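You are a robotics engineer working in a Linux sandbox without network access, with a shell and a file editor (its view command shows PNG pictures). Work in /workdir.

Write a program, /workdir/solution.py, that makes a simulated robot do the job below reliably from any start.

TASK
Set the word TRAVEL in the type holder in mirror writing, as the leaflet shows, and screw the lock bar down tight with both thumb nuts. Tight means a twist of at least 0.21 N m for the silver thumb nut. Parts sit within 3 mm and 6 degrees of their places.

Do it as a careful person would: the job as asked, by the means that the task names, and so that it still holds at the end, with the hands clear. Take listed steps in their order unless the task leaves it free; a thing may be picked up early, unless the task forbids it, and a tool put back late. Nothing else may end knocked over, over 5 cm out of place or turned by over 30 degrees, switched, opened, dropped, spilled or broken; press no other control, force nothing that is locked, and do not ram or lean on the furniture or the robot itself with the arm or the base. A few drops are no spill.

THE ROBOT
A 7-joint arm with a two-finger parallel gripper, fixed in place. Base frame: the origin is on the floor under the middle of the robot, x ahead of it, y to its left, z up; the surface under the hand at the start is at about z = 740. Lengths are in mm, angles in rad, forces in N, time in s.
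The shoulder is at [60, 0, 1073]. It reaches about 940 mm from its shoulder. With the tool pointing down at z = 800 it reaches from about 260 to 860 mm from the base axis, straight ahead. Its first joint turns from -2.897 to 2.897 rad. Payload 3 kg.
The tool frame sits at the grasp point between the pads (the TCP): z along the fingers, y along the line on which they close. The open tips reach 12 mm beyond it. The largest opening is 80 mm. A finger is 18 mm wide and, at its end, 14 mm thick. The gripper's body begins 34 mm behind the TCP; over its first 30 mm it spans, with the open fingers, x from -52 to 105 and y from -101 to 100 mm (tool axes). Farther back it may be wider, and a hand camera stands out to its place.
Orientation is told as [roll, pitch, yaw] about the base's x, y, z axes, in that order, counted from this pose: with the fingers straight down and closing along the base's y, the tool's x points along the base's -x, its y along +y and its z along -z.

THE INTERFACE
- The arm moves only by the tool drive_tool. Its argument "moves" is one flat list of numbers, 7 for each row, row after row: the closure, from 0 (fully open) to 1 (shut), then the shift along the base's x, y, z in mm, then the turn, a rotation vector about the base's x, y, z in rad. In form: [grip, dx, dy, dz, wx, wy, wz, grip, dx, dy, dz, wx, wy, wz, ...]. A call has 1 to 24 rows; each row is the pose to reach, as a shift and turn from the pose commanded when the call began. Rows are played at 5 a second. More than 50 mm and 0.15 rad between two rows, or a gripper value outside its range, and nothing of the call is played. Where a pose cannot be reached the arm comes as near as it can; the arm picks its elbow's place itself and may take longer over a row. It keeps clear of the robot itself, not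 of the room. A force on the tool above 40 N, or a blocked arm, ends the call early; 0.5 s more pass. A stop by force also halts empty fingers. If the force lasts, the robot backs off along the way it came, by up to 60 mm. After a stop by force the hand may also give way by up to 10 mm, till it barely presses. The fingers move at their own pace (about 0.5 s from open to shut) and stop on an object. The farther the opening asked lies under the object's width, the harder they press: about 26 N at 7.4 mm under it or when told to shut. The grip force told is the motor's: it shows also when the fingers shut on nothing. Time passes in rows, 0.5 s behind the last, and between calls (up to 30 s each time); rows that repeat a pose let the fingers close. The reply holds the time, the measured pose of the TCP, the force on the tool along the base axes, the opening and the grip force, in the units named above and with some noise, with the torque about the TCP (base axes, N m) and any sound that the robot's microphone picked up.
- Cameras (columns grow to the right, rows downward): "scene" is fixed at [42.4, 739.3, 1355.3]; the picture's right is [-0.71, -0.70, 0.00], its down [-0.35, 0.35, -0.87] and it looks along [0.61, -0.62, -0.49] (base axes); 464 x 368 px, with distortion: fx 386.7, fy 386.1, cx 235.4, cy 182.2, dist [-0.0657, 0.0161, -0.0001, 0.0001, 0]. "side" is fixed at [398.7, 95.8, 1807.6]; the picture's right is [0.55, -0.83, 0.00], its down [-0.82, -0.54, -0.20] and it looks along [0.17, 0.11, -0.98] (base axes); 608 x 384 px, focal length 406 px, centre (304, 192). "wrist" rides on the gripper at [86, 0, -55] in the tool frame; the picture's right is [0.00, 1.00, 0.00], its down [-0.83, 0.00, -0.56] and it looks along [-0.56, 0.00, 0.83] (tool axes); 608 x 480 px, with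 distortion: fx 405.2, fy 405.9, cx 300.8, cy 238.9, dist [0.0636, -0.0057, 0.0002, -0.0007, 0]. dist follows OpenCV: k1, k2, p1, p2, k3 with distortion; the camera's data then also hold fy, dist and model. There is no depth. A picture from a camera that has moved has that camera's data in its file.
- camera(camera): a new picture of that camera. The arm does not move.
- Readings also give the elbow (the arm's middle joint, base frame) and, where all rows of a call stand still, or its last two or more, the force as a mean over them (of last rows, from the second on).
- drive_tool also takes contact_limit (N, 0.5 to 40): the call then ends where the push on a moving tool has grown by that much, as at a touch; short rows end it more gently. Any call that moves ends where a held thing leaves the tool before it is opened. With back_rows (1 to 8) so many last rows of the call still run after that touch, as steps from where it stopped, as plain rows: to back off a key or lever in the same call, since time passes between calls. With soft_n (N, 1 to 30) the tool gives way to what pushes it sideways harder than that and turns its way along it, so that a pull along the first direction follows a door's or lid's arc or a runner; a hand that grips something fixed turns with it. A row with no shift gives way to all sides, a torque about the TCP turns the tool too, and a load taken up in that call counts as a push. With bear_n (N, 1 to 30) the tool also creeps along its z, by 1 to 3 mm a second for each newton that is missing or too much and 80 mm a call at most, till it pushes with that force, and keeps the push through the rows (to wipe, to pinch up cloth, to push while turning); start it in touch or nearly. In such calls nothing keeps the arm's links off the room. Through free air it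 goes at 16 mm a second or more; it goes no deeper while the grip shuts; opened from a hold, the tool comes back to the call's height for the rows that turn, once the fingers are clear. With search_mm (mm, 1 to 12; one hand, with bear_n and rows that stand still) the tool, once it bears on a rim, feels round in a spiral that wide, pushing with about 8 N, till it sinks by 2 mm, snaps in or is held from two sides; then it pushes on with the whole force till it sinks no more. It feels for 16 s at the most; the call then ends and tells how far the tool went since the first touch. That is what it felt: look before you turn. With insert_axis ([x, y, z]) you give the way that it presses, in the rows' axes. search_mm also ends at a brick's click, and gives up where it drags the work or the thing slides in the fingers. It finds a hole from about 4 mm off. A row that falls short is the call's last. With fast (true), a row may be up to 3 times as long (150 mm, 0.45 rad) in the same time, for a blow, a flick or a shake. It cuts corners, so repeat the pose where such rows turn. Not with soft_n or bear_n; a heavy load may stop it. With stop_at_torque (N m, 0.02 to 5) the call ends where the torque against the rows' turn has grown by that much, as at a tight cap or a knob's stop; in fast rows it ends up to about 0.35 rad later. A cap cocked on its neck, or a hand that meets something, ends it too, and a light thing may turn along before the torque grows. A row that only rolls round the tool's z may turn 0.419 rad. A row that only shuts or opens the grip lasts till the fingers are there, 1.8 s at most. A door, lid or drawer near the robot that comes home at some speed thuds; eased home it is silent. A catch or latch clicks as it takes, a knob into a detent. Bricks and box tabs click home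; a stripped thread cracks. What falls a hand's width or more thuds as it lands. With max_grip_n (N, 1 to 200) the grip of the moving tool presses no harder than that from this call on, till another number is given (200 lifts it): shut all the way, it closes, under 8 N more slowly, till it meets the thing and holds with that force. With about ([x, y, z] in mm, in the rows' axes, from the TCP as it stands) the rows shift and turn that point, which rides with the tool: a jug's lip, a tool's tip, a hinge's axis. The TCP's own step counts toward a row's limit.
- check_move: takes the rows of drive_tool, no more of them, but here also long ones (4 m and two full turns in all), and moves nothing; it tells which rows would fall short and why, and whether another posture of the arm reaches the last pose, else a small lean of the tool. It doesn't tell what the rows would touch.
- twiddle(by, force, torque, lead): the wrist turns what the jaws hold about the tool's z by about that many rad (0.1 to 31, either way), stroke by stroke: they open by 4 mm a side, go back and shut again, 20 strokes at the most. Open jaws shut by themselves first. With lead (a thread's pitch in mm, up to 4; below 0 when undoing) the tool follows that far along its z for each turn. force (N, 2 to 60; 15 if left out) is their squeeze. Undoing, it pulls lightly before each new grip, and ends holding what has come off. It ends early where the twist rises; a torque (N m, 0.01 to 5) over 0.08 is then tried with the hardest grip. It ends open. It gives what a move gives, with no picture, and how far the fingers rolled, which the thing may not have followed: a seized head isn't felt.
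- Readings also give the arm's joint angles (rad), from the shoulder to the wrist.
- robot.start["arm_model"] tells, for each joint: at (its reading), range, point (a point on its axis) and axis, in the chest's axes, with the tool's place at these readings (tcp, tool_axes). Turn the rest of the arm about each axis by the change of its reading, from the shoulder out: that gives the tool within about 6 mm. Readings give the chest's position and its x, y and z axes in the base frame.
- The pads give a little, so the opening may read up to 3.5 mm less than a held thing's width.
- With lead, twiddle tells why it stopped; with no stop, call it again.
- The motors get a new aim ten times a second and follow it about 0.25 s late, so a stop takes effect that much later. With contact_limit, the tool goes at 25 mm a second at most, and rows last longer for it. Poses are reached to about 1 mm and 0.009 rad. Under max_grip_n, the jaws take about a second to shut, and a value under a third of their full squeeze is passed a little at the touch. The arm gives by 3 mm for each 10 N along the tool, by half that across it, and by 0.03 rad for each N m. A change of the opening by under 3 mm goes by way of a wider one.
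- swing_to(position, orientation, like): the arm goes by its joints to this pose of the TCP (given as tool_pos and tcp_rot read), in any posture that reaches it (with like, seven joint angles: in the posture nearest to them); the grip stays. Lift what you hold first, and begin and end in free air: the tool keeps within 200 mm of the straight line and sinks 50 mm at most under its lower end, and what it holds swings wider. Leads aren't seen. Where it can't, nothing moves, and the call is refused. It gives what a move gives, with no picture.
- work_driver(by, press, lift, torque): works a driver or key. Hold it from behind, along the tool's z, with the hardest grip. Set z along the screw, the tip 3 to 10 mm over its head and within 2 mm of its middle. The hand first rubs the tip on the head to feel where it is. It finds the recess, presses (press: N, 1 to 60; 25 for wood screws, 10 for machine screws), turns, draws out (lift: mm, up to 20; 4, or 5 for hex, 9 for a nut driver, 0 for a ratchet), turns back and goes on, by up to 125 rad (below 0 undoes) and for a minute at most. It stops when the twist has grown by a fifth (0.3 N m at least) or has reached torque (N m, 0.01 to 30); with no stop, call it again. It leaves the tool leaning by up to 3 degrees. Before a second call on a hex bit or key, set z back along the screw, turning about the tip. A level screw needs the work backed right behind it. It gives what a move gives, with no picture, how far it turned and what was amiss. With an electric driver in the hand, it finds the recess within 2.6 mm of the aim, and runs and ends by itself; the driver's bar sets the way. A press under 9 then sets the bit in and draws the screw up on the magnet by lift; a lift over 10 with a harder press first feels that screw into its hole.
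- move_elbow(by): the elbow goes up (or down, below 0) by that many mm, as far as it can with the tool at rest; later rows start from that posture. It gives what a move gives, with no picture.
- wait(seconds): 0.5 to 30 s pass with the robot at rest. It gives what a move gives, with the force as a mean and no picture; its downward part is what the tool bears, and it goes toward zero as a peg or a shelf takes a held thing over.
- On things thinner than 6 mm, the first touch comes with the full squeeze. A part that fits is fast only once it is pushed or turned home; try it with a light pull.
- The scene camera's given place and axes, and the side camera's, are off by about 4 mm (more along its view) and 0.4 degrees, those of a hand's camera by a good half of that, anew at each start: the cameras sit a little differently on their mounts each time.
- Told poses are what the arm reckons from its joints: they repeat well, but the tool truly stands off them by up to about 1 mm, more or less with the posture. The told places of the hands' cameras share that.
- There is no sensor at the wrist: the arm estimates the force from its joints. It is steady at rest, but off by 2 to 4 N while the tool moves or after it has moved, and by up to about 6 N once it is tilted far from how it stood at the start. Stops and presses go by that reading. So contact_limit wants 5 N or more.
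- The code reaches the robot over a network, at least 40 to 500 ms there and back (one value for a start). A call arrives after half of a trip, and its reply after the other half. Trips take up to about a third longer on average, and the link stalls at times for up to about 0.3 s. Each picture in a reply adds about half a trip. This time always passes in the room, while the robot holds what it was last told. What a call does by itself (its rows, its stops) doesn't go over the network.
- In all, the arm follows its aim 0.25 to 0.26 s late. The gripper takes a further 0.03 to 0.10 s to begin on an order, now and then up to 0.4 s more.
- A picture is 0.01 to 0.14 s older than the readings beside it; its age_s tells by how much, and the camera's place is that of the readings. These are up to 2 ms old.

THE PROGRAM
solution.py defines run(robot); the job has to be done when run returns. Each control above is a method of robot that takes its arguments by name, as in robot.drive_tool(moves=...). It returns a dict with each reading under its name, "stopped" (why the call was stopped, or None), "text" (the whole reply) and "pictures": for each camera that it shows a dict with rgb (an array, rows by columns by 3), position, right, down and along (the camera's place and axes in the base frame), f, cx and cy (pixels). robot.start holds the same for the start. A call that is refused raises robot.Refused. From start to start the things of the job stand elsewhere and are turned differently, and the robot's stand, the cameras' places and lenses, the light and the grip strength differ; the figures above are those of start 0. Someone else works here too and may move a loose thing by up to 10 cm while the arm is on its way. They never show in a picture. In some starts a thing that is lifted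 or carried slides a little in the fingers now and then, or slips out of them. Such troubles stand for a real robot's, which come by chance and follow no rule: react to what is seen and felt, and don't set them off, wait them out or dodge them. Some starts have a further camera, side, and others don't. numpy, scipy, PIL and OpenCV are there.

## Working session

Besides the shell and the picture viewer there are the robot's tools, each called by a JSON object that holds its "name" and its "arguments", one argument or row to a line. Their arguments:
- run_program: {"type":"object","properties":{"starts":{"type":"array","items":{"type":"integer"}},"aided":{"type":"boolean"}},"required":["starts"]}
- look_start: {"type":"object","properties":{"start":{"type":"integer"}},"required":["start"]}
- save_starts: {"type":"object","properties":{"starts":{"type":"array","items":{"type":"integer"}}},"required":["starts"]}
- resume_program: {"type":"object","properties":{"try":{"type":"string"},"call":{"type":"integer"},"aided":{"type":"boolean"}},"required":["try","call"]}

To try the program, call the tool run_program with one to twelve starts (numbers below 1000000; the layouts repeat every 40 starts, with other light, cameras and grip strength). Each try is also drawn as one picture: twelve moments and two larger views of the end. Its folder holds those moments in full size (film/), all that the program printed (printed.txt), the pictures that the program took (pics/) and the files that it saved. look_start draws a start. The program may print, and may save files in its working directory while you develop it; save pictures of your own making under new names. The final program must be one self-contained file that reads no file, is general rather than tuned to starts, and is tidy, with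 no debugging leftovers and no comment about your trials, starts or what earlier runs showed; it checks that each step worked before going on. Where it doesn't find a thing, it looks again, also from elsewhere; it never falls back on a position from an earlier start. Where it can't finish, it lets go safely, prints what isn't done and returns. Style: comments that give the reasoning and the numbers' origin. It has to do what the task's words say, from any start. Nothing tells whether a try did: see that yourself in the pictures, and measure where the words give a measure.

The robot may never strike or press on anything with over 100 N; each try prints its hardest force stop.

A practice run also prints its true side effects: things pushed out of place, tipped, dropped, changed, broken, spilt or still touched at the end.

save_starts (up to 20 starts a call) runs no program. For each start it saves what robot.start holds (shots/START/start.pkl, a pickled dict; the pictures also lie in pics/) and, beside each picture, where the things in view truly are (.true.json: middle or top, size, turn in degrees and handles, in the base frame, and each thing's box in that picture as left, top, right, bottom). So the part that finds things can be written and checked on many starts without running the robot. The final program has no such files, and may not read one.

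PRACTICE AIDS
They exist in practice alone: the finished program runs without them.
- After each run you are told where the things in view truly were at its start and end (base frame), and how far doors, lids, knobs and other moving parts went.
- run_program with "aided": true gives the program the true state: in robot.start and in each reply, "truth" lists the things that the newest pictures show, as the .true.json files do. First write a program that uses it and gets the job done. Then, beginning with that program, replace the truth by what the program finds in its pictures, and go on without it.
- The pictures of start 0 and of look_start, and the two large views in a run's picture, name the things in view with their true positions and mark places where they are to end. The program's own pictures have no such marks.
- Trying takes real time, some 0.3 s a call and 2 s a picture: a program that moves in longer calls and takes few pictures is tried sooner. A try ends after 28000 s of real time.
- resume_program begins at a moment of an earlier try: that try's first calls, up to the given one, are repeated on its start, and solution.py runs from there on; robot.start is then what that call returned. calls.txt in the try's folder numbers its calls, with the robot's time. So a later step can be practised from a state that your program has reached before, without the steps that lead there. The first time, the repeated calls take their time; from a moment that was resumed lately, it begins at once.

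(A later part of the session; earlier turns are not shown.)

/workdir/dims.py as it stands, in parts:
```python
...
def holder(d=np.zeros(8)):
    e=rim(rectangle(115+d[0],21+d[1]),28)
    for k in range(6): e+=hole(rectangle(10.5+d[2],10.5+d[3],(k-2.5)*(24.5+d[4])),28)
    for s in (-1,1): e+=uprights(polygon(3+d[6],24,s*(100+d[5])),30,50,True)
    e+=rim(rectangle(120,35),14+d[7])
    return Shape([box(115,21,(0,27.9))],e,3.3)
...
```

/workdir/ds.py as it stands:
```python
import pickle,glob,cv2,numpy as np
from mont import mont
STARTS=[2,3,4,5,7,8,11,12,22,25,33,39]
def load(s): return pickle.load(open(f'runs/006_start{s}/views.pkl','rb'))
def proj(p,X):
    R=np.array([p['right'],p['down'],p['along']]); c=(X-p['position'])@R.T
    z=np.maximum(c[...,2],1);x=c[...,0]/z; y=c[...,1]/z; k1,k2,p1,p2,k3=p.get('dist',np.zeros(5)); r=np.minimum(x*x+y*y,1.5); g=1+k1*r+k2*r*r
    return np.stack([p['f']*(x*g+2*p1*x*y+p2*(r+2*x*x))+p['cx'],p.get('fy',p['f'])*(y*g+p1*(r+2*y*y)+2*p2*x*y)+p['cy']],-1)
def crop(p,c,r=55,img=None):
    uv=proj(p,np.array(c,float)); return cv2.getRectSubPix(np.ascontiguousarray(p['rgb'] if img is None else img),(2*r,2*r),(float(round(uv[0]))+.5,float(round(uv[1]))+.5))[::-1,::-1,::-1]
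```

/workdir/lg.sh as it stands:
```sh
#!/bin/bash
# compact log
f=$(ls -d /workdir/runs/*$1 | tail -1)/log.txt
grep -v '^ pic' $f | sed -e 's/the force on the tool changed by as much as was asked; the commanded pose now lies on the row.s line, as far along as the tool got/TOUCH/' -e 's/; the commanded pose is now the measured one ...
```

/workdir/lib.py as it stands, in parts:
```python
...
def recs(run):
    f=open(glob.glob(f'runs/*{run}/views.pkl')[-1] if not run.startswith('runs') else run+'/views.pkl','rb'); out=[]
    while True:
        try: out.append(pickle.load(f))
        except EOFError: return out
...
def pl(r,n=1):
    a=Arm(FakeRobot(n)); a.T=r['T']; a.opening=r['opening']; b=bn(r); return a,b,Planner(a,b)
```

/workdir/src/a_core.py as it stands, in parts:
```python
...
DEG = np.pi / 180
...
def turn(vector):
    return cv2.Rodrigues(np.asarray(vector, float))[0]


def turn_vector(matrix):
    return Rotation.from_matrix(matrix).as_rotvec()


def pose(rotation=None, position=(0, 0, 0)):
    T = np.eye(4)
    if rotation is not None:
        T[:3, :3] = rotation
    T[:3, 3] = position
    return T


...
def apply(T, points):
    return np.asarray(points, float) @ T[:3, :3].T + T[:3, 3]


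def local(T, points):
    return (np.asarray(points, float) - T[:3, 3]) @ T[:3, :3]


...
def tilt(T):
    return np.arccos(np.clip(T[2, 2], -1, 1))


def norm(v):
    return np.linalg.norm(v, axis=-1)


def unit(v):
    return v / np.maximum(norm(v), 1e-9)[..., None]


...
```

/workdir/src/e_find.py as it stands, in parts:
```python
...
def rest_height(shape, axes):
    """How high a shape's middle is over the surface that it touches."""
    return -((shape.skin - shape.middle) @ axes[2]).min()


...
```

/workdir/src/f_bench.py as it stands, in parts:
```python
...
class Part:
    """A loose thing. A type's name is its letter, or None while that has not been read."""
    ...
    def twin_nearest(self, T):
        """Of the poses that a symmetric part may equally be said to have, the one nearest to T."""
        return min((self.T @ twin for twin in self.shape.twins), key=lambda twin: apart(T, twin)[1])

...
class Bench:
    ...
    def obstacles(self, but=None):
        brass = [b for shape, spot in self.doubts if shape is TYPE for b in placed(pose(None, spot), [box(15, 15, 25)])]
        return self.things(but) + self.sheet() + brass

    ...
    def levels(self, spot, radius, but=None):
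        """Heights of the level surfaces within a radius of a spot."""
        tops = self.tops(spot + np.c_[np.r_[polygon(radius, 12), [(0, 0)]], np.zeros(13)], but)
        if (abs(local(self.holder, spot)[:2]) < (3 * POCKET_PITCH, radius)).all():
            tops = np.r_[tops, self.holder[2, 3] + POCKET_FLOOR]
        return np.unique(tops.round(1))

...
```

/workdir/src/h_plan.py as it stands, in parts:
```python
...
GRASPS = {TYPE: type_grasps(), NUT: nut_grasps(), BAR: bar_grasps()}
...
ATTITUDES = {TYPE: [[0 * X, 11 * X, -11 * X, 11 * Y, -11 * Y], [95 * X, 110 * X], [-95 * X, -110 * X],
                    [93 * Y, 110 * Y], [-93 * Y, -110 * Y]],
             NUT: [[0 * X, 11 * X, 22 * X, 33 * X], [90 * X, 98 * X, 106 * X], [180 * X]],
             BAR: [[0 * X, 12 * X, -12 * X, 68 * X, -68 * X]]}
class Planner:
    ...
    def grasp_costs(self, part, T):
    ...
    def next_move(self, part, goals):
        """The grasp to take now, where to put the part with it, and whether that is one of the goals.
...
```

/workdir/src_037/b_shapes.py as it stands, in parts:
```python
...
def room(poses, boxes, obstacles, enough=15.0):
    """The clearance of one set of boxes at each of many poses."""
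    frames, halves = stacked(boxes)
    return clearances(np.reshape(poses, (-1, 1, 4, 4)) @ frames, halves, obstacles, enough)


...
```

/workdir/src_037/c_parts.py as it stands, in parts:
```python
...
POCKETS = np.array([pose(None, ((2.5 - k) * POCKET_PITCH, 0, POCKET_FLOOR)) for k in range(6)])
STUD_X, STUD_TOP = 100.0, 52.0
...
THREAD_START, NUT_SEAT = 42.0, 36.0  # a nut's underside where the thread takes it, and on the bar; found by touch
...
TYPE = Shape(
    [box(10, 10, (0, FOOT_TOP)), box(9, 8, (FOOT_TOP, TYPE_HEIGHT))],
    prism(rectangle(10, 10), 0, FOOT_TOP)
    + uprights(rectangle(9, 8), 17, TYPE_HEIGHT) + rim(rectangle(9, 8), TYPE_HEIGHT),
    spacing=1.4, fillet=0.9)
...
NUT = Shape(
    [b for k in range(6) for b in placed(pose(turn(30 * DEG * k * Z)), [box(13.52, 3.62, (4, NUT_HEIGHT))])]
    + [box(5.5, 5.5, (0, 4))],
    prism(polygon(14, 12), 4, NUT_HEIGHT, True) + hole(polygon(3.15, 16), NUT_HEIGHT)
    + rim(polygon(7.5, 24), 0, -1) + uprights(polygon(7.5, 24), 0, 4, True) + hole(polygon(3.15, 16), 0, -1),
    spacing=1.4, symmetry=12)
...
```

```bash
cd /workdir && cat > mc2.py <<'E'
# closed loop of the planner with noisy rests
from lib import *
kind=sys.argv[1]; N=int(sys.argv[2]); rng=np.random.default_rng(int(sys.argv[3]))
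shape=dict(type=TYPE,nut=NUT)[kind]; t0=time.time()
for run in ['039_start1008','037_start80','035_start74','037_start109']:
  R=recs(run); i=[k for k,r in enumerate(R) if r['bench'] and sum(d['place'] is not None for _,d in r['bench']['parts'])==(7 if kind=='nut' else 1)][0]
  r=R[i]; del R
  for n in range(N):
    a,b,P=pl(r,35)
    home=b.holder@(pose(None,(-STUD_X,0,THREAD_START)) if shape is NUT else POCKETS[1])
    def lay(att,yaw,spot):
        axes=turn(yaw*Z)@turn(att*DEG)
        if shape is NUT: axes=axes@turn(rng.integers(12)*30*DEG*Z)
        return pose(axes,spot-axes@shape.middle+(rest_height(shape,axes)+rng.uniform(-1.2,.3))*Z)
    while True:
        att=[180*X,180*X,90*X][rng.integers(3)] if shape is NUT else ATTITUDES[TYPE][rng.integers(1,5)][0]
        spot=apply(b.board,(rng.uniform(-300,300),rng.uniform(-200,110),0)); spot[2]=b.levels(spot,20).max()
        T=lay(att,rng.uniform(0,7),spot)
        if room(T,shape.boxes,b.obstacles())[0]>3 and len(b.levels(spot,20))==1: break
    p=Part(shape,T,'x'); b.parts.append(p); out=[]
    for step in range(7):
        p.T=p.twin_nearest(home)
        m=P.next_move(p,[] if p.fallen else [home])
        if m is None: out.append('NONE'); break
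        k,goal,final=m; c=P.grasp_costs(p,p.T)[k]
        out.append(f"t{tilt(p.T)/DEG:.0f}>{tilt(goal)/DEG:.0f} g{GRASPS[shape].costs[k]} c{c:.1f} d{norm(goal[:3,3]-p.T[:3,3]):.0f}")
        if final: out.append('OK'); break
        mid=apply(goal,shape.middle)+np.r_[rng.normal(0,2,2),0]; lv=b.levels(mid,1).max()
        if tilt(goal)<40*DEG: axes=turn(turn_vector(goal[:3,:3]@turn(-np.cross(goal[2,:3],Z)/max(norm(np.cross(goal[2,:3],Z)),1e-9)*tilt(goal))))
        else:
            want=(180 if tilt(goal)>150*DEG else 90) if shape is NUT else rng.uniform(90,98)
            axes=turn(unit(np.cross(Z,goal[:3,2]))*(want*DEG-tilt(goal)))@goal[:3,:3]
        axes=turn(rng.normal(0,3)*DEG*Z)@axes
        mid[2]=lv+rest_height(shape,axes)+rng.uniform(-1.2,.3)
        p.T=pose(axes,mid-axes@shape.middle)
    print(run[-4:],local(b.board,spot).round()[:2],' | '.join(out),flush=True)
E
(timeout 570 python mc2.py type 6 1 > o1.txt 2>&1 &) ; timeout 570 python mc2.py nut 8 1 > o2.txt 2>&1; while pgrep -f mc2.py >/dev/null; do sleep 2; done; cat o1.txt o2.txt
```

```text
1008 [152. -33.] t95>110 g2.0 c1.2 d466 | t91>11 g2.0 c1.4 d19 | t0>0 g0.0 c0.1 d367 | OK
1008 [288.  98.] t95>11 g2.0 c1.0 d315 | t0>0 g0.0 c0.1 d309 | OK
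1008 [  56. -119.] t93>110 g2.0 c0.3 d105 | t91>11 g2.0 c1.0 d22 | t0>0 g0.0 c0.3 d166 | OK
1008 [-251.   65.] t93>11 g2.0 c1.0 d270 | t0>0 g0.0 c0.1 d367 | OK
1008 [183.  99.] t93>110 g2.0 c0.3 d308 | t95>11 g2.0 c1.7 d23 | t0>0 g0.0 c0.5 d195 | OK
1008 [-193.  -77.] t95>95 g2.0 c0.3 d118 | t95>11 g2.0 c1.4 d223 | t0>0 g0.0 c0.1 d172 | OK
rt80 [186. -94.] t93>93 g2.0 c0.2 d107 | t92>11 g2.0 c1.5 d26 | t0>0 g0.0 c0.1 d266 | OK
rt80 [-178. -112.] t95>11 g2.0 c2.6 d474 | t0>0 g0.0 c0.1 d267 | OK
rt80 [-211.   99.] t93>110 g2.0 c1.7 d250 | t93>11 g2.0 c1.8 d17 | t0>0 g0.0 c0.1 d253 | OK
rt80 [  13. -104.] t93>93 g2.0 c0.1 d206 | t96>11 g2.0 c0.8 d24 | t0>0 g0.0 c0.1 d257 | OK
rt80 [ 283. -112.] t95>110 g2.0 c0.3 d22 | t90>11 g2.0 c0.9 d18 | t0>0 g0.0 c0.4 d266 | OK
rt80 [139. -13.] t95>95 g4.0 c15.4 d167 | t98>11 g2.0 c1.7 d21 | t0>0 g0.0 c0.3 d269 | OK
rt74 [-220. -186.] t95>110 g2.0 c0.4 d56 | t98>11 g2.0 c1.5 d26 | t0>0 g0.0 c0.2 d373 | OK
rt74 [-141. -111.] t95>110 g2.0 c0.2 d151 | t90>11 g2.0 c1.3 d22 | t0>0 g0.0 c0.2 d374 | OK
rt74 [-287.   56.] NONE
rt74 [152. -95.] t93>11 g3.0 c1.3 d54 | t0>0 g0.0 c0.2 d174 | OK
rt74 [172.  84.] t95>11 g2.0 c1.5 d190 | t0>0 g0.0 c0.1 d172 | OK
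rt74 [268. -92.] t95>11 g4.0 c1.6 d44 | t0>0 g0.0 c0.1 d268 | OK
t109 [ 202. -183.] t95>11 g2.0 c1.5 d128 | t0>0 g0.0 c0.1 d248 | OK
t109 [-217.  105.] t93>11 g2.0 c2.6 d334 | t0>0 g0.0 c0.1 d370 | OK
t109 [-252. -116.] t95>11 g2.0 c2.1 d114 | t0>0 g0.0 c0.2 d371 | OK
t109 [184.  58.] t93>11 g1.5 c1.9 d194 | t0>0 g0.0 c0.1 d245 | OK
t109 [248. -40.] t93>11 g2.0 c1.0 d60 | t0>0 g0.0 c0.1 d248 | OK
t109 [-278.   58.] t95>11 g3.0 c2.6 d267 | t0>0 g0.0 c0.1 d374 | OK
1008 [197. -73.] t90>33 g3.0 c0.6 d53 | t0>0 g0.0 c1.0 d350 | OK
1008 [ 150. -113.] t180>106 g4.0 c2.6 d96 | t90>33 g3.0 c1.1 d13 | t0>0 g0.0 c1.2 d351 | OK
1008 [204. -42.] t90>33 g4.0 c3.3 d74 | t0>0 g0.0 c1.0 d350 | OK
1008 [226. -54.] t90>33 g3.0 c3.7 d54 | t0>0 g0.0 c2.0 d353 | OK
1008 [237. -69.] t180>106 g4.0 c9.0 d38 | t90>33 g3.0 c1.0 d10 | t0>0 g0.0 c2.3 d350 | OK
1008 [-262.   56.] t90>33 g3.0 c1.6 d232 | t0>0 g0.0 c1.7 d250 | OK
1008 [-143.  -69.] t180>106 g4.0 c4.5 d391 | t90>33 g3.0 c1.1 d11 | t0>0 g0.0 c1.8 d351 | OK
1008 [-182.  109.] t90>98 g3.0 c0.2 d303 | t90>33 g3.0 c1.0 d11 | t0>0 g0.0 c1.1 d250 | OK
rt80 [52. 60.] t180>106 g4.0 c3.7 d278 | t90>33 g3.0 c1.2 d9 | t0>0 g0.0 c1.3 d406 | OK
rt80 [165.  45.] t180>106 g4.0 c2.4 d171 | t90>33 g3.0 c1.2 d10 | t0>0 g0.0 c1.4 d401 | OK
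rt80 [-123.   38.] t180>106 g4.0 c3.3 d439 | t90>33 g3.0 c1.0 d11 | t0>0 g0.0 c0.9 d405 | OK
rt80 [285.  -6.] t180>106 g4.0 c3.6 d49 | t90>33 g3.0 c1.2 d9 | t0>0 g0.0 c1.2 d404 | OK
rt80 [-129.   32.] t180>106 g4.0 c2.2 d443 | t90>33 g3.0 c1.0 d10 | t0>0 g0.0 c1.0 d402 | OK
rt80 [ -14. -160.] t180>106 g4.0 c5.2 d339 | t90>33 g3.0 c1.0 d10 | t0>0 g0.0 c1.0 d406 | OK
rt80 [-255.   98.] NONE
rt80 [  67. -189.] t180>106 g4.0 c2.1 d278 | t90>33 g3.0 c1.2 d10 | t0>0 g0.0 c2.0 d405 | OK
rt74 [274.  96.] t180>106 g4.0 c3.8 d284 | t90>33 g3.0 c1.2 d9 | t0>0 g0.0 c2.2 d333 | OK
rt74 [-127. -170.] t180>106 g4.0 c2.2 d53 | t90>33 g3.0 c1.0 d17 | t0>0 g0.0 c3.0 d163 | OK
rt74 [ 196. -181.] t180>106 g4.0 c2.7 d11 | t90>33 g3.0 c1.1 d10 | t0>0 g0.0 c0.9 d333 | OK
rt74 [-230. -165.] t180>106 g4.0 c7.4 d59 | t90>33 g3.0 c1.0 d14 | t0>0 g0.0 c1.1 d181 | OK
rt74 [-286. -180.] t90>33 g3.0 c0.5 d111 | t0>0 g0.0 c3.1 d182 | OK
rt74 [ 45. 100.] t180>106 g4.0 c2.6 d305 | t90>33 g3.0 c1.0 d10 | t0>0 g0.0 c1.2 d295 | OK
rt74 [-261. -184.] t180>106 g4.0 c6.4 d78 | t90>33 g3.0 c1.2 d15 | t0>0 g0.0 c3.0 d181 | OK
rt74 [46. 50.] t180>180 g4.0 c0.5 d257 | t180>106 g4.0 c3.2 d8 | t90>33 g3.0 c1.2 d9 | t0>0 g0.0 c1.6 d301 | OK
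t109 [-172.   41.] t180>106 g4.0 c2.9 d477 | t90>33 g3.0 c1.1 d10 | t0>0 g0.0 c3.3 d390 | OK
t109 [-269.   57.] t180>106 g4.0 c2.4 d263 | t90>33 g3.0 c1.1 d13 | t0>0 g0.0 c2.8 d258 | OK
t109 [200. -89.] t180>106 g4.0 c3.2 d86 | t90>33 g3.0 c1.1 d10 | t0>0 g0.0 c1.5 d387 | OK
t109 [-70. 106.] t180>106 g4.0 c4.4 d407 | t90>33 g3.0 c0.2 d9 | t0>0 g0.0 c2.1 d390 | OK
t109 [-170. -100.] t180>106 g4.0 c3.5 d457 | t90>33 g3.0 c0.2 d12 | t0>0 g0.0 c0.8 d385 | OK
t109 [ 221. -185.] t180>106 g4.0 c3.3 d116 | t90>33 g3.0 c0.3 d10 | t0>0 g0.0 c2.6 d387 | OK
t109 [-46.  84.] t180>106 g4.0 c2.2 d376 | t90>33 g3.0 c0.2 d10 | t0>0 g0.0 c0.9 d383 | OK
t109 [-203.   23.] t90>33 g3.0 c0.9 d490 | t0>0 g0.0 c0.8 d386 | OK
```

```bash
cd /workdir && cat build.sh && ls && ls runs | tail -20 && cat src/x2* 2>/dev/null | head -60
```

```text
#!/bin/bash
cd /workdir
if [ $# = 0 ]; then cat src/[a-m]_*.py | grep -v '^ *log(' > solution.py; else cat src/[a-m]_*.py > solution.py; fi
for x in "$@"; do cat src/t_$x.py >> solution.py; done
python3 -c "import solution" && wc -l solution.py
base.py
bd.py
bt.py
build.sh
cal.pkl
dims.py
dims2.py
dims3.py
dims4.py
dims5.py
dm.py
ds.py
dv.py
ed.py
geo0.py
gl.py
glyph_art.txt
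glyphs.pkl
h.py
keep_018.py
keep_028.py
keep_032.py
keep_clean_033.py
keep_clean_038.py
lg.sh
lib.py
mc.py
mc2.py
mkstate.py
mont.py
ny.py
o1.txt
o2.txt
patches.pkl
patches2.pkl
pics
pp.py
pv.py
q.py
q2.py
runs
shots
sm.sh
solution.py
src
src_037
start0
summ.py
summ.txt
t1.py
t2.py
t3.py
t4.py
t5.py
t6.py
th.py
unused.py
v
037_start80
037_start82
037_start84
037_start85
037_start91
038_start1000
038_start1001
038_start1002
038_start1003
038_start1004
038_start1005
038_start1006
038_start1007
038_start1008
038_start1009
038_start1010
038_start1011
039_start1004
039_start1008
040_start1008
```

```bash
cd /workdir && ls src && cat src/t_x2.py && ./build.sh dev state x2
```

```text
a_core.py
b_shapes.py
c_parts.py
d_vision.py
e_find.py
f_bench.py
g_arm.py
h_plan.py
i_scout.py
j_job.py
k_job.py
t_dev.py
t_state.py
t_survey.py
t_x1.py
t_x2.py


def _w(self):
    self.find_bench(); self.survey()
    self.bench.parts = [p for p in self.bench.parts if p.shape is not NUT or p.place is not None]
    self.inspect(np.array([530, -280, 745.]))
    self.persist(lambda: self.advance("nut", pose(None, (-STUD_X, 0, THREAD_START))), 6)
Job.work = _w
2204 solution.py
```

{"name": "resume_program", "arguments": {
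  "try": "038_start1008",
  "call": 649,
  "aided": true
}}

```text
start 1008: the program ran to its end; ended at 1604 s after 209 calls; force stops 0; side effects: none; picture: runs/041_start1008/film.png
truly, at the start (base frame, mm): brass letter v type middle [569.0, 204.0, 769.0], turned -71.0 degrees; brass letter e type middle [729.0, 125.0, 769.0], turned -135.0 degrees; brass letter t type middle [782.0, 278.0, 769.0], turned 71.0 degrees; brass letter a type middle [656.0, -278.0, 769.0], turned -11.0 degrees; brass letter l type middle [599.0, -238.0, 769.0], turned 142.0 degrees; brass letter r type middle [612.0, -188.0, 769.0], turned -74.0 degrees; lock bar middle [775.0, 20.0, 765.0], turned -90.0 degrees; silver thumb nut middle [721.0, 298.0, 757.0], turned 18.0 degrees; silver thumb nut middle [657.0, -328.0, 751.0], turned -59.0 degrees; type holder middle [665.0, 20.0, 776.0], turned -90.0 degrees; brass letter k type middle [635.0, 270.0, 769.0], turned -90.0 degrees; green project board middle [705.0, 20.0, 751.0], turned -90.0 degrees; brass letter f type middle [705.0, -170.0, 769.0], turned -90.0 degrees
truly, at the end (base frame, mm): brass letter v type middle [666.0, 32.0, 783.0], turned -90.0 degrees; brass letter e type middle [665.0, 56.0, 783.0], turned -91.0 degrees; brass letter t type middle [665.0, -42.0, 783.0], turned -90.0 degrees; brass letter a type middle [665.0, 8.0, 783.0], turned -90.0 degrees; brass letter l type middle [665.0, 81.0, 783.0], turned -90.0 degrees; brass letter r type middle [665.0, -17.0, 783.0], turned -90.0 degrees; lock bar middle [665.0, 20.0, 783.0], turned -90.0 degrees; silver thumb nut middle [665.0, -80.0, 793.0], turned -61.0 degrees; silver thumb nut middle [521.0, -284.0, 747.0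], turned -97.0 degrees; brass letter f type middle [706.0, -170.0, 769.0], turned -90.0 degrees; type holder middle [665.0, 20.0, 776.0], turned -90.0 degrees; green project board middle [706.0, 20.0, 751.0], turned -90.0 degrees; pink t-shirt middle [488.0, -675.0, 763.0], its own corners (two of the hem, then the upper outer ends) [[544.0, -723.0, 775.0], [392.0, -725.0, 742.0], [474.0, -579.0, 741.0], [563.0, -706.0, 767.0]], the middle of its top edge [554.0, -720.0, 742.0], 25% lying open
Stopped, since the part was never where it had been seen. Not done: 2 of the thumb nuts.
```

```bash
cd /workdir && ./lg.sh 041_start1008 220 | head -120
```

```text
inspect
 update [0, 1] 1.1s ['+nut@[ 523.6 -280.7 746.4] t180 y174 s0.0'] [] doubts []
plan 5.3s nut@[ 523.6 -280.7 746.4] t180 y-96 s0.0 k 1371 REST [ 521. -286. 756.] t106 at [ 2.598 1.5 -2.5 ] lean 45->29 cost 3.1 [489.26 0.543 1.221]
 update [2] 0.1s ['nut@[ 524. -280.6 746.6] t180 y-99 s0.0'] [] doubts []
hold [ 0.596 -0.605 0.74 -0.001 -0. 0.001] 0.56 opening 25.0
 update [3] 0.0s [] [] doubts []
inspect
 update [4, 5] 0.2s ['nut@[ 523.2 -282.3 752.3] t90 y150 s0.0'] [] doubts []
plan 5.7s nut@[ 523.2 -282.3 752.3] t90 y-30 s0.0 k 1030 REST [ 522. -283. 743.] t33 at [ 5.196 -3. 17. ] lean 38->20 cost 1.1 [487.635 0.535 -1.239]
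 update [6] 0.1s [] ['-nut@[ 523.2 -282.3 752.3] t90 y-30 s0.0'] doubts []
survey
 update [7, 8, 9, 10, 11, 12, 13, 14] 22.9s ['F@[ 705.2 -170.2 768.1] t0 y-89 s1.9'] [] doubts []
survey
 update [15, 16, 17, 18, 19, 20, 21, 22, 23, 24, 25, 26, 27, 28, 29] 29.8s ['F@[ 705.3 -170.3 768. ] t0 y-90 s1.9', 'K@[635.5 269.5 767.7] t0 y-90 s1.1', '+nut@[ 523. -282.2 752.2] t90 y150 s0.0', '+nut@[ 922.3 -204.7 75
plan 6.3s nut@[ 523. -282.2 752.2] t90 y-30 s0.0 k 1022 REST [ 592. -223. 753.] t33 at [ 5.196 -3. 17. ] lean 22->35 cost 0.6 [474.034 0.429 -1.361]
 update [30] 0.1s [] ['-nut@[ 523. -282.2 752.2] t90 y-30 s0.0'] doubts []
inspect
 update [31, 32] 8.8s [] ['-nut@[ 922.3 -204.7 752.9] t90 y-175 s0.0'] doubts []
survey
 update [33, 34, 35, 36, 37, 38, 39, 40] 23.7s ['F@[ 705.3 -170.2 768. ] t0 y-89 s1.9', '+nut@[ 522.7 -282. 752.9] t90 y150 s0.0'] [] doubts []
inspect
 update [41, 42] 0.2s ['nut@[ 523.1 -282.4 752.5] t90 y150 s0.0'] [] doubts []
plan 5.5s nut@[ 523.1 -282.4 752.5] t90 y-30 s0.0 k 2254 REST [ 522. -283. 743.] t33 at [ 5.196 -3. 17. ] lean 8->50 cost 0.2 [467.243 0.372 1.633]
 update [43] 0.1s [] ['-nut@[ 523.1 -282.4 752.5] t90 y-30 s0.0'] doubts []
survey
 update [44, 45, 46, 47, 48, 49, 50, 51] 24.6s ['F@[ 705.3 -170.2 768. ] t0 y-90 s1.9', '+nut@[ 522.8 -282.2 752.9] t90 y151 s0.0'] [] doubts []
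inspect
 update [52, 53] 0.2s ['nut@[ 523. -282.7 752.2] t90 y150 s0.0'] [] doubts []
plan 5.4s nut@[ 523. -282.7 752.2] t90 y-30 s0.0 k 2246 REST [ 522. -283. 743.] t33 at [ 5.196 -3. 17. ] lean 23->35 cost 1.8 [474.034 0.427 1.778]
 update [54] 0.1s ['nut@[ 523.6 -282.4 752.8] t90 y151 s0.0'] [] doubts []
hold [-2.23 1.182 0.454 0. 0. -0. ] 0.41 opening 25.0
 update [55] 0.0s [] [] doubts []
END cpu 152.429769173
```

View /workdir/runs/041_start1008/film.png

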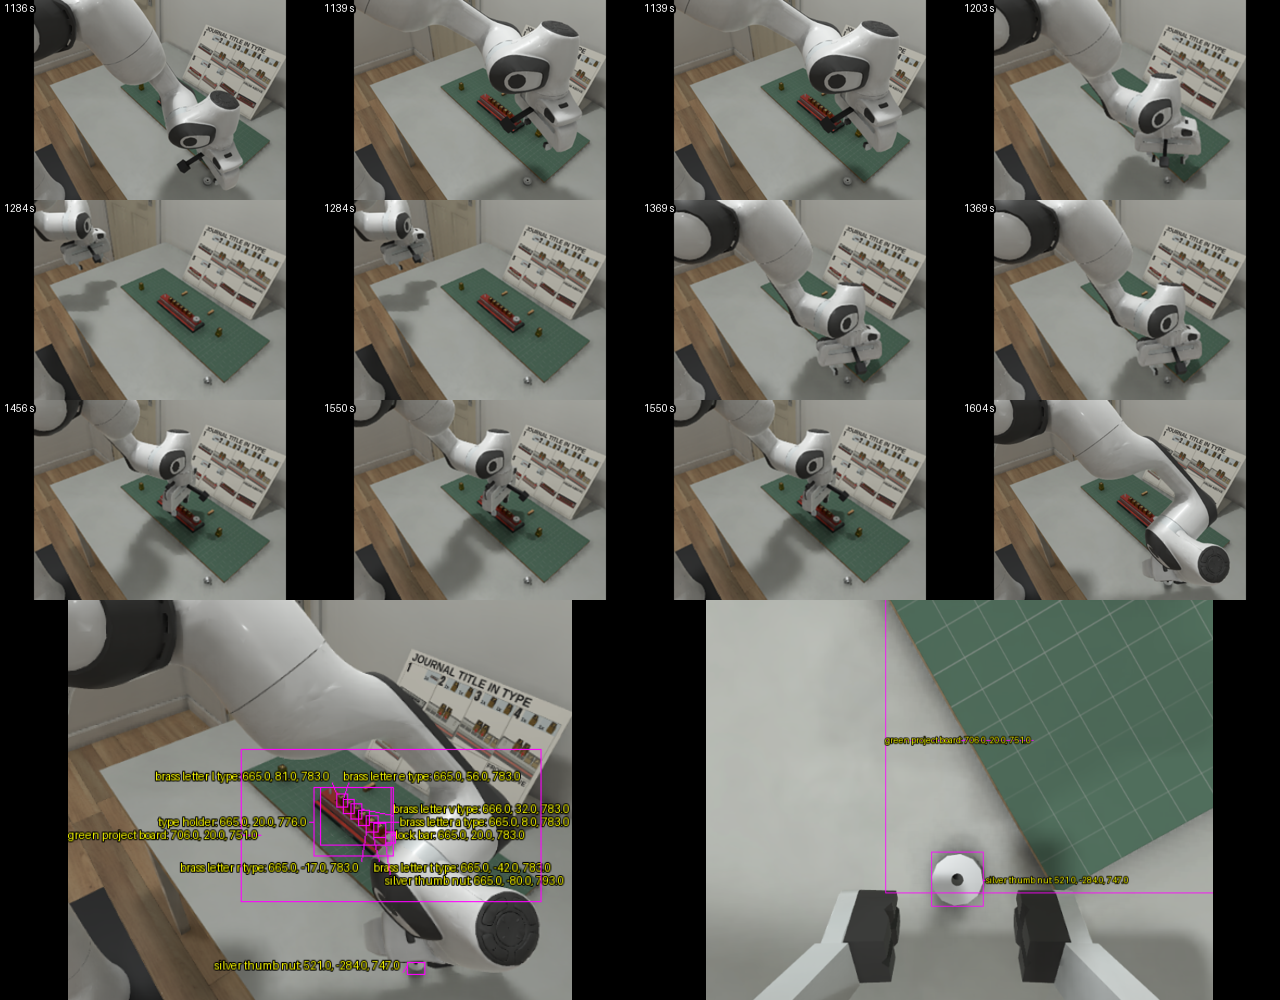

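```bash
cd /workdir && cat pv.py | head -30; python pv.py 041_start1008 6 30 43 54; cat src/f_bench.py
```

```text
from lib import *
R=recs(sys.argv[1]); ids=[int(a) for a in sys.argv[2:]]
mont([cv2.imdecode(R[i]['pic']['rgb'],1)[::-1,::-1,::-1] for i in ids],'v/a.png',min(3,len(ids)) if len(ids)!=4 else 2,0.8)


# ---------------------------------------------------------------- what stands where

LEGIBLE = 1.4  # pixels per mm on a face from which E and F cannot be mixed up
FALLEN = 20 * DEG  # a type that leans more than this does not right itself


class Part:
    """A loose thing. A type's name is its letter, or None while that has not been read."""

    def __init__(self, shape, T, name=None):
        self.shape, self.T, self.name = shape, T, name
        self.closeness = 0.0  # pixels per mm in the views that gave the pose
        self.sharpness = 0.0  # the same on the face when the letter was read
        self.place = None  # its pose in the holder's frame, once it has been put there

    def __str__(self):
        return f"type {self.name or 'of unknown letter'}" if self.shape is TYPE else f"the {self.name}"

    @property
    def read(self):
        return self.shape is not TYPE or self.sharpness > LEGIBLE

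    @property
    def fallen(self):
        return self.shape is TYPE and tilt(self.T) > FALLEN

    @property
    def wanted(self):
        """Whether it is a small part that has yet to go on the holder, so that it is free to be moved."""
        return self.place is None and (self.fallen or self.read and self.name in (*WORD, "nut"))

    def twin_nearest(self, T):
        """Of the poses that a symmetric part may equally be said to have, the one nearest to T."""
        return min((self.T @ twin for twin in self.shape.twins), key=lambda twin: apart(T, twin)[1])

    @property
    def middle(self):
        return apply(self.T, self.shape.middle)

    @property
    def boxes(self):
        return placed(self.T, self.shape.boxes)


class Bench:
    """The model of the bench, kept in step with the pictures."""

    def __init__(self, board):
        self.board = board
        self.holder = None
        self.leaflet = None
        self.parts = []
        self.doubts = []  # (shape, spot): where such a part seemed to be, though no model fits yet

    @property
    def z(self):
        return self.board[2, 3] - BOARD_THICKNESS

    @property
    def assembled(self):
        return [part for part in self.parts if part.place is not None]

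    def of(self, shape):
        return [part for part in self.parts if part.shape is shape]

    def floor(self):
        return placed(self.board, [box(2000, 2000, (-200, -BOARD_THICKNESS)), box(*BOARD_HALF, (-200, 0))])

    def sheet(self):
        """The leaflet; while it has not been found, all the room behind the board counts as taken."""
        if self.leaflet is not None:
            return placed(self.leaflet, [box(LEAFLET_HALF + 1, (0, LEAFLET_LENGTH), (-80, 1))])
        behind = self.board @ pose(None, (0, BOARD_HALF[1] + 15, -BOARD_THICKNESS)) @ LEAFLET_LEAN
        return placed(behind, [box(500, (0, LEAFLET_LENGTH), (-80, 0))])

    def things(self, but=None):
        """Boxes of all that stands on bench and board."""
        boxes = placed(self.board, BAR_RESTS)
        if self.holder is not None:
            boxes += placed(self.holder, HOLDER.boxes)
        return boxes + [b for part in self.parts if part is not but for b in part.boxes]

    def obstacles(self, but=None):
        brass = [b for shape, spot in self.doubts if shape is TYPE for b in placed(pose(None, spot), [box(15, 15, 25)])]
        return self.things(but) + self.sheet() + brass

    def doubt(self, shape, spot):
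        if all(other is not shape or norm(spot - where) > 20 for other, where in self.doubts):
            self.doubts.append((shape, spot))

    def forget(self, part):
        self.parts.remove(part)
        self.doubt(part.shape, part.middle)

    def blockers(self, spot, but=None, radius=90):
        """What may hide something near a spot from a camera that looks from above."""
        return [(T, half + 0.3) for T, half in self.things(but) if distance_to([(T, half)], spot) < radius]

    def tops(self, points, but=None):
        """The height of the level surface under each point."""
        tops = np.full(len(points), self.z)
        bars = [b for part in self.of(BAR) if part is not but for b in part.boxes]
        for T, half in self.floor() + placed(self.board, BAR_RESTS) + placed(self.holder, HOLDER.boxes[:2]) + bars:
            over = (abs(local(T, points)[:, :2]) <= half[:2]).all(1)
            tops[over] = np.maximum(tops[over], T[2, 3] + half[2])
        return tops

    def levels(self, spot, radius, but=None):
        """Heights of the level surfaces within a radius of a spot."""
        tops = self.tops(spot + np.c_[np.r_[polygon(radius, 12), [(0, 0)]], np.zeros(13)], but)
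        if (abs(local(self.holder, spot)[:2]) < (3 * POCKET_PITCH, radius)).all():
            tops = np.r_[tops, self.holder[2, 3] + POCKET_FLOOR]
        return np.unique(tops.round(1))

    def in_play(self, view, spot):
        """Whether a spot is on or near the board, and not a drawing on the leaflet."""
        near = (abs(local(self.board, spot)[:2]) < BOARD_HALF + 170).all()
        return near and not hidden(self.sheet(), spot + 25 * unit(view.eye - spot), view.eye)

    def showing(self, part, views, share=0.7):
        """The views that show enough of a part, from near enough and not at a grazing angle."""
        points, blockers = apply(part.T, part.shape.points[::4]), self.blockers(part.middle, part, 150)
        return [view for view in views if view.scale(part.middle) > 0.9 and unit(view.eye - part.middle)[2] > 0.35
                and view.shows(points, blockers).mean() > share]

    def brass_map(self, view, but=None, glare=-0.2):
        """1 on brass that no known type explains, -1 on bare bench, near 0 where one cannot tell."""
        image = np.maximum(2 * view.brass - 1, np.where(view.glare, glare, -1)).astype(np.float32)
        image[silhouette(view, self.things(but)) & (image < -0.2)] = -0.2
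        known = [b for part in self.of(TYPE) if part is not but for b in part.boxes]
        image[silhouette(view, known + view.fingers + placed(self.board, BAR_RESTS), 1.5)] = 0
        image[[0, -1]] = image[:, [0, -1]] = 0
        return image

    def settle(self, part, T, views, slack, reaches=(6, 4, 2.5, 1.5)):
        """Fit a part from a first guess. If it rests flat, its height is known, which steadies the rest."""
        shape = part.shape
        blockers = self.blockers(apply(T, shape.middle), part, 150 if shape is BAR else 90)
        free, agreement = fit(shape, T, views, blockers, slack, reaches=reaches)
        # A part that is all but level and does not rest on a level surface would have to float.
        options = [(free, agreement - 0.15 * (resting_axes(shape, free, 5 * DEG) is not None))]
        for start in (T, free):
            axes, middle = resting_axes(shape, start, 12 * DEG), apply(start, shape.middle)
            if axes is None:
                continue
            levels = [self.tops(apply(start, shape.skin), part).max()] if shape is BAR else self.levels(middle, 9, part)
            heights = levels + rest_height(shape, axes)
            height = heights[abs(heights - middle[2]).argmin()]
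            if abs(height - middle[2]) < (14 if shape is BAR else 6):
                # Moving along the line of sight keeps the part where it shows in the picture.
                middle = views[-1].on_level(views[-1].project(middle), height)[0]
                flat, agreement = fit(shape, pose(axes, middle - axes @ shape.middle), views, blockers, LEVEL,
                                      reaches=reaches)
                options.append((flat, agreement + 0.06))
        return max(options, key=lambda option: option[1])

    def plausible(self, part, T):
        """Whether the part would stand clear of the bench, the holder and the other loose parts."""
        others = [b for other in self.parts if other is not part and other.shape is not BAR for b in other.boxes]
        others += placed(self.holder, HOLDER.boxes[:1 if part.shape is TYPE else 2])  # the second box has the pockets
        points = apply(T, part.shape.skin)
        # The stems of narrow letters are 3 mm thinner than the model's, which then sinks into the bench when lying.
        sunk = 5.5 if part.shape is TYPE and tilt(T) > FALLEN else 3.5
        return distance_to(self.floor(), points).min() > -sunk and (distance_to(others, points) < -2.5).mean() < 0.03

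    def refit(self, part, views, guesses=None):
        """Fit a part anew and tell whether the views bear it out."""
        results = []
        # Brass that faces the lamp shows plain white, so glare does not speak against a type.
        maps = [self.brass_map(view, part, glare=0.6) for view in views] if part.shape is TYPE else None
        # One view tells height and tilt poorly, so a known part keeps them.
        slack = LEVEL if guesses is None and len(views) == 1 else np.array([3, 3, 3, 0.1, 0.1, 0.3])

        def consider(guess):
            T, score = self.settle(part, guess, views, slack)
            letter, sharpness = None, 0.0
            if part.shape is TYPE:
                blockers = self.blockers(T[:3, 3], part)
                letter, turned, sharpness = read_letter(T, views, blockers)
                if letter:
                    # The letter tells which way the oblong stem is turned; the better pose gives a surer letter.
                    T, score = self.settle(part, turned, views, slack, (3, 2, 1.5))
                    letter, T, sharpness = read_letter(T, views, blockers)
                cover, most = brass_cover(T[None], views, maps, blockers)
                score += 0.25 * bool(letter) + 0.8 * min(float(cover[0] / most[0]) - 0.6, 0.1)
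            elif part.shape is NUT:
                score -= 0.5 * (not (self.shows_hole if abs(T[2, 2]) > 0.25 else self.shows_rim)(T, views))
            else:
                score -= 0.5 * (not self.shows_red(T, views, part))
            results.append((score - (not self.plausible(part, T)), T, letter, sharpness))

        def best():
            return max(results, key=lambda result: result[0])

        for guess in [part.T] if guesses is None else guesses:
            consider(guess)
            if best()[0] > 1.05:
                break
        # Nearly symmetric twins of the best pose lie beyond the reach of the fit.
        if part.shape is TYPE and not (best()[2] or part.name):
            for twin in (turn(np.pi * X), turn(90 * DEG * Z)):
                consider(about_middle(TYPE, best()[1], twin))
        elif part.shape is NUT:
            consider(best()[1] @ pose(turn(15 * DEG * Z)))
            if abs(best()[1][2, 2]) < 0.25:  # on its rim, the boss may be on either side of the head
                consider(best()[1] @ pose(turn(np.pi * X), 18 * Z))
        elif part.shape is BAR:
            consider(fit_lengthwise(BAR, best()[1], views, self.blockers(best()[1][:3, 3], part, 150), slack, 36)[0])
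        score, T, letter, sharpness = best()
        # Glare washes edges out, so less is asked of a known part that lies in it.
        points = apply(T, part.shape.skin)
        glare = np.mean([sample(view.glare.astype(np.float32), view.project(points)) for view in views])
        if score < 0.55 - 0.3 * glare * (guesses is None):
            return False
        closeness = max(view.scale(T[:3, 3]) for view in views)
        if tilt(T) > FALLEN:  # such a face is seen only at a slant, so its letter is no more than a hint
            sharpness = min(sharpness, LEGIBLE)
        if letter and sharpness >= min(part.sharpness, LEGIBLE):
            part.name, part.sharpness, part.T = letter, sharpness, T
        if closeness > min(part.closeness, 1.8):
            part.closeness, part.T = closeness, T
        return True

    @staticmethod
    def shows_hole(T, views):
        for view, end in itertools.product(views, (0, NUT_HEIGHT)):
            mouth = apply(T, end * Z)
            if unit(view.eye - mouth) @ T[:3, 2] * (1 if end else -1) > 0.3 and view.shows(mouth):
                metal = view.project(apply(T, np.c_[polygon(5.5, 16), np.full(16, end)]))
                if (sample(view.grey, view.project(mouth)) < 0.85 * np.percentile(sample(view.grey, metal), 20)
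                        and abs(np.median(sample(view.redness, metal))) < 0.25):
                    return True
        return False

    def shows_rim(self, T, views):
        middle = apply(T, 9 * Z)
        return (abs(self.levels(middle, 5) + 13.5 - middle[2]).min() < 3
                and all(abs(sample(view.redness, view.project(middle + 13.5 * Z))) < 0.1 for view in views))

    def shows_red(self, T, views, part):
        points = apply(T, grid(range(-110, 111, 10), (-13, 13), BAR_THICKNESS / 2)).reshape(-1, 3)
        seen = []
        for view in views:
            # The holder's stripe is red too, so what shows in front of it tells nothing.
            striped = hidden(placed(self.holder, STRIPE), 2 * points - view.eye, view.eye)
            seen += list(sample(view.redness, view.project(points))[view.shows(points, self.things(part)) & ~striped])
        return len(seen) > 5 and np.mean(np.array(seen) > 0.4) > 0.8

    def update(self, views):
        """Drop the parts that are no longer where they were, and add those that are new in the views."""
        for part in [part for part in self.parts if part.place is None]:
            showing = self.showing(part, views, {TYPE: 0.7, BAR: 0.45, NUT: 0.85}[part.shape])
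            if showing and not self.refit(part, sorted(showing, key=lambda view: view.scale(part.middle))[-3:]):
                self.forget(part)
        self.doubts = [(shape, spot) for shape, spot in self.doubts
                       if not any(view.shows(spot, self.things(), 40) for view in views)]
        if not self.of(BAR):
            self.add_bar(views)
        self.add_types(views)
        self.add_nuts(views)
        self.doubts = [(shape, spot) for shape, spot in self.doubts
                       if all(norm(spot - part.middle) > 22 for part in self.parts)]

    def on_board(self, T):
        return shifted(levelled(T), (self.board[2, 3] - T[2, 3]) * Z)

    def move_holder(self, T):
        """The holder stands loose on the board, and what has been put in place goes along with it."""
        self.holder = T
        for part in self.assembled:
            part.T = T @ part.place

    def assembly(self):
        """The holder as one shape with the tops of the parts in it, which hide most of its own edges."""
        edges, opaque = list(HOLDER.edges), list(HOLDER.opaque)
        for part in self.assembled:
            top = 2 * part.shape.middle[2]
            edges += placed_edges(part.place, [e for e in part.shape.edges if min(e[0][2], e[1][2]) > top - 0.1])
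            opaque += placed(part.place, part.shape.boxes)
        return Shape(opaque, edges, 3.0, play=0.4)

    def follow_holder(self, view):
        """Fit the holder anew and tell whether the view bears it out."""
        others = [b for part in self.parts if part.place is None for b in placed(part.T, part.shape.boxes, 0.7)]
        slack = np.array([2, 2, 0.3, 0.0005, 0.0005, 0.02])
        T, agreement = fit_lengthwise(self.assembly(), self.on_board(self.holder), [view], others, slack)
        log("holder", offset(self.holder, T), round(agreement, 2))
        if agreement > 0.58:
            self.move_holder(T)
        return agreement > 0.58

    def put(self, part, place):
        part.place, part.T = place, self.holder @ place

    def in_place(self, part, view):
        """Whether a view shows a part home in its place, and a type with its letter the right way up."""
        blockers = self.blockers(part.middle, part, 150)
        # Its guides hold the part sideways, so what a misfit can tell is that it stands proud.
        guesses = [part.T @ pose(turn(angle * DEG * Z)) for angle in ((0, 10, 20) if part.shape is NUT else (0,))]
        T, agreement = max((fit(part.shape, guess, [view], blockers, np.array([0.3, 0.3, 2, 0.005, 0.005, 0.03]))
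                            for guess in guesses), key=lambda f: f[1])
        off = norm((T - part.T)[:3, 3])
        log(" in_place", part, offset(part.T, T), round(agreement, 2), read_letter(T, [view], blockers)[::2] if part.shape is TYPE else "")
        if part.shape is TYPE:
            letter, upright, _ = read_letter(T, [view], blockers)
            # The letter is the better witness: the dark face's edges hardly show against the holder.
            return letter == part.name and apart(upright, part.T)[1] < 6 * DEG and agreement > 0.3 and off < 2.2
        return agreement > 0.55 and off < 2.2

    def nearest_views(self, views, spot):
        clear = [view for view in views if view.shows(spot + 10 * Z, self.blockers(spot), 15 * view.scale(spot))]
        return sorted(clear, key=lambda view: view.scale(spot))[-3:]

    def add_types(self, views):
        tried = []
        while len(tried) < 24:
            blobs = []
            for view in views:
                fresh = cv2.morphologyEx((self.brass_map(view) > 0.3).astype(np.uint8), cv2.MORPH_OPEN, np.ones((5, 5)))
                _, _, stats, centres = cv2.connectedComponentsWithStats(fresh)
                for pixel, area in zip(centres[1:], stats[1:, cv2.CC_STAT_AREA]):
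                    spot = self.first_hit(view, pixel, 14)
                    # The least that a whole type shows is about 250 square mm.
                    if (area / view.scale(spot) ** 2 > 120 and self.in_play(view, spot)
                            and view.shows(spot, margin=15 * view.scale(spot))
                            and all(norm(spot - other) > 6 for other in tried)):
                        blobs.append((view.scale(spot), spot, view))
            if not blobs:
                return
            _, spot, view = max(blobs, key=lambda blob: blob[0])
            tried.append(spot)
            near = self.nearest_views(views, spot) or [view]
            part = Part(TYPE, pose(None, spot))
            maps, levels = [self.brass_map(view) for view in near], self.levels(spot, 20)
            pockets = [T for T in self.holder @ POCKETS if norm(apply(T, TYPE.middle) - spot) < 35]
            if any(self.refit(part, near, guess_type(by(near, maps, spot), spot, levels) + pockets)
                   for by in (by_brass, by_edges)):
                self.parts.append(part)
            else:
                self.doubt(TYPE, spot)

    def first_hit(self, view, pixel, height):
        """Where the ray through a pixel first comes within a height of what lies below it."""
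        for level in self.z + np.array([BOARD_THICKNESS + HOLDER_TOP, BOARD_THICKNESS, 0]):
            spot = view.on_level(pixel, level + height)[0]
            if self.levels(spot, 1).max() > level - 2:
                break
        return spot

    def add_nuts(self, views):
        holes = [(view, pixel) for view in views for pixel in nut_holes(view, self.board[2, 3] + NUT_HEIGHT)]
        for spot in self.try_nuts(views, holes, guess_nut):
            self.doubt(NUT, spot)
        if len(self.of(NUT)) < 2 and len(views) > 1:
            rims = [(view, pixel) for view in views
                    for pixel in nut_rims(view, silhouette(view, self.things() + view.fingers, 4))]
            self.try_nuts(views, rims, guess_standing_nut)

    def try_nuts(self, views, cues, guess):
        """Add the nuts that fit at the cues' pixels. Gives the spots where none does."""
        cues, misfits = [(view, pixel, self.first_hit(view, pixel, NUT_HEIGHT)) for view, pixel in cues], []
        for view, pixel, spot in sorted(cues, key=lambda cue: -cue[0].scale(cue[2])):
            taken = [b for part in self.parts if part.shape is not BAR for b in placed(part.T, part.shape.boxes, 3)]
            if not self.in_play(view, spot) or not view.shows(spot, taken, 12 * view.scale(spot)):
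                continue
            near = [other for other in self.nearest_views(views, spot) if other is not view][-2:] + [view]
            rough = [fit(NUT, T, near, self.blockers(spot), np.array([2, 2, 1, 0.05, 0.05, 0.3]), reaches=(7, 4, 2))
                     for T in guess(view, pixel, self.levels(spot, 18))]
            part = Part(NUT, pose(None, spot), "nut")
            if self.refit(part, near, [T for T, _ in sorted(rough, key=lambda r: -r[1])[:4]]):
                self.parts.append(part)
            else:
                misfits.append(spot)
        return misfits

    def add_bar(self, views):
        """Look for a red frame of the bar's size on its rests, on the board and on the holder."""
        step = 2.0
        xs, ys = np.arange(-450, 450, step), np.arange(-300, 200, step)
        guesses = []
        for view, height in itertools.product(views, (12, 0, HOLDER_TOP, STUD_TOP)):
            points = apply(self.board, grid(xs, ys, height + BAR_THICKNESS))
            red = sample(view.redness, view.project(points)) > 0.45
            red[red] = view.shows(points[red], self.sheet())
            for contour in cv2.findContours(red.astype(np.uint8), cv2.RETR_EXTERNAL, cv2.CHAIN_APPROX_SIMPLE)[0]:
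                (column, row), size, angle = cv2.minAreaRect(contour)
                misfit = abs(max(size) * step - 230) + abs(min(size) * step - 36) / 2
                if misfit < 40 and min(size) * step > 18:
                    axes = turn((angle + 90 * (size[0] < size[1])) * DEG * Z)
                    middle = xs[0] + column * step, ys[0] + row * step, height
                    guesses.append((misfit, self.board @ pose(axes, middle)))
        guesses = [T for _, T in sorted(guesses, key=lambda guess: guess[0])[:5]]
        if not guesses:
            return
        part = Part(BAR, guesses[0], "bar")
        near, blockers = self.showing(part, views, 0.4)[-4:], self.blockers(part.middle, radius=150)
        leans = [0 * X] + [way * lean * DEG for lean in (27 * X, 55 * X, 90 * X, 7 * Y) for way in (-1, 1)]
        rough = [fit(BAR, about_middle(BAR, T, turn(lean)), near, blockers, np.array([20, 20, 8, 0.05, 0.05, 0.5]),
                     reaches=(14, 10, 6, 3, 1.5)) for T in guesses for lean in leans if near]
        guesses = [T for T, _ in sorted(rough, key=lambda r: -r[1]) if self.shows_red(T, near, part)][:5]
        if guesses and self.refit(part, near, guesses):
            self.parts.append(part)
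        else:
            self.doubt(BAR, part.middle)
```

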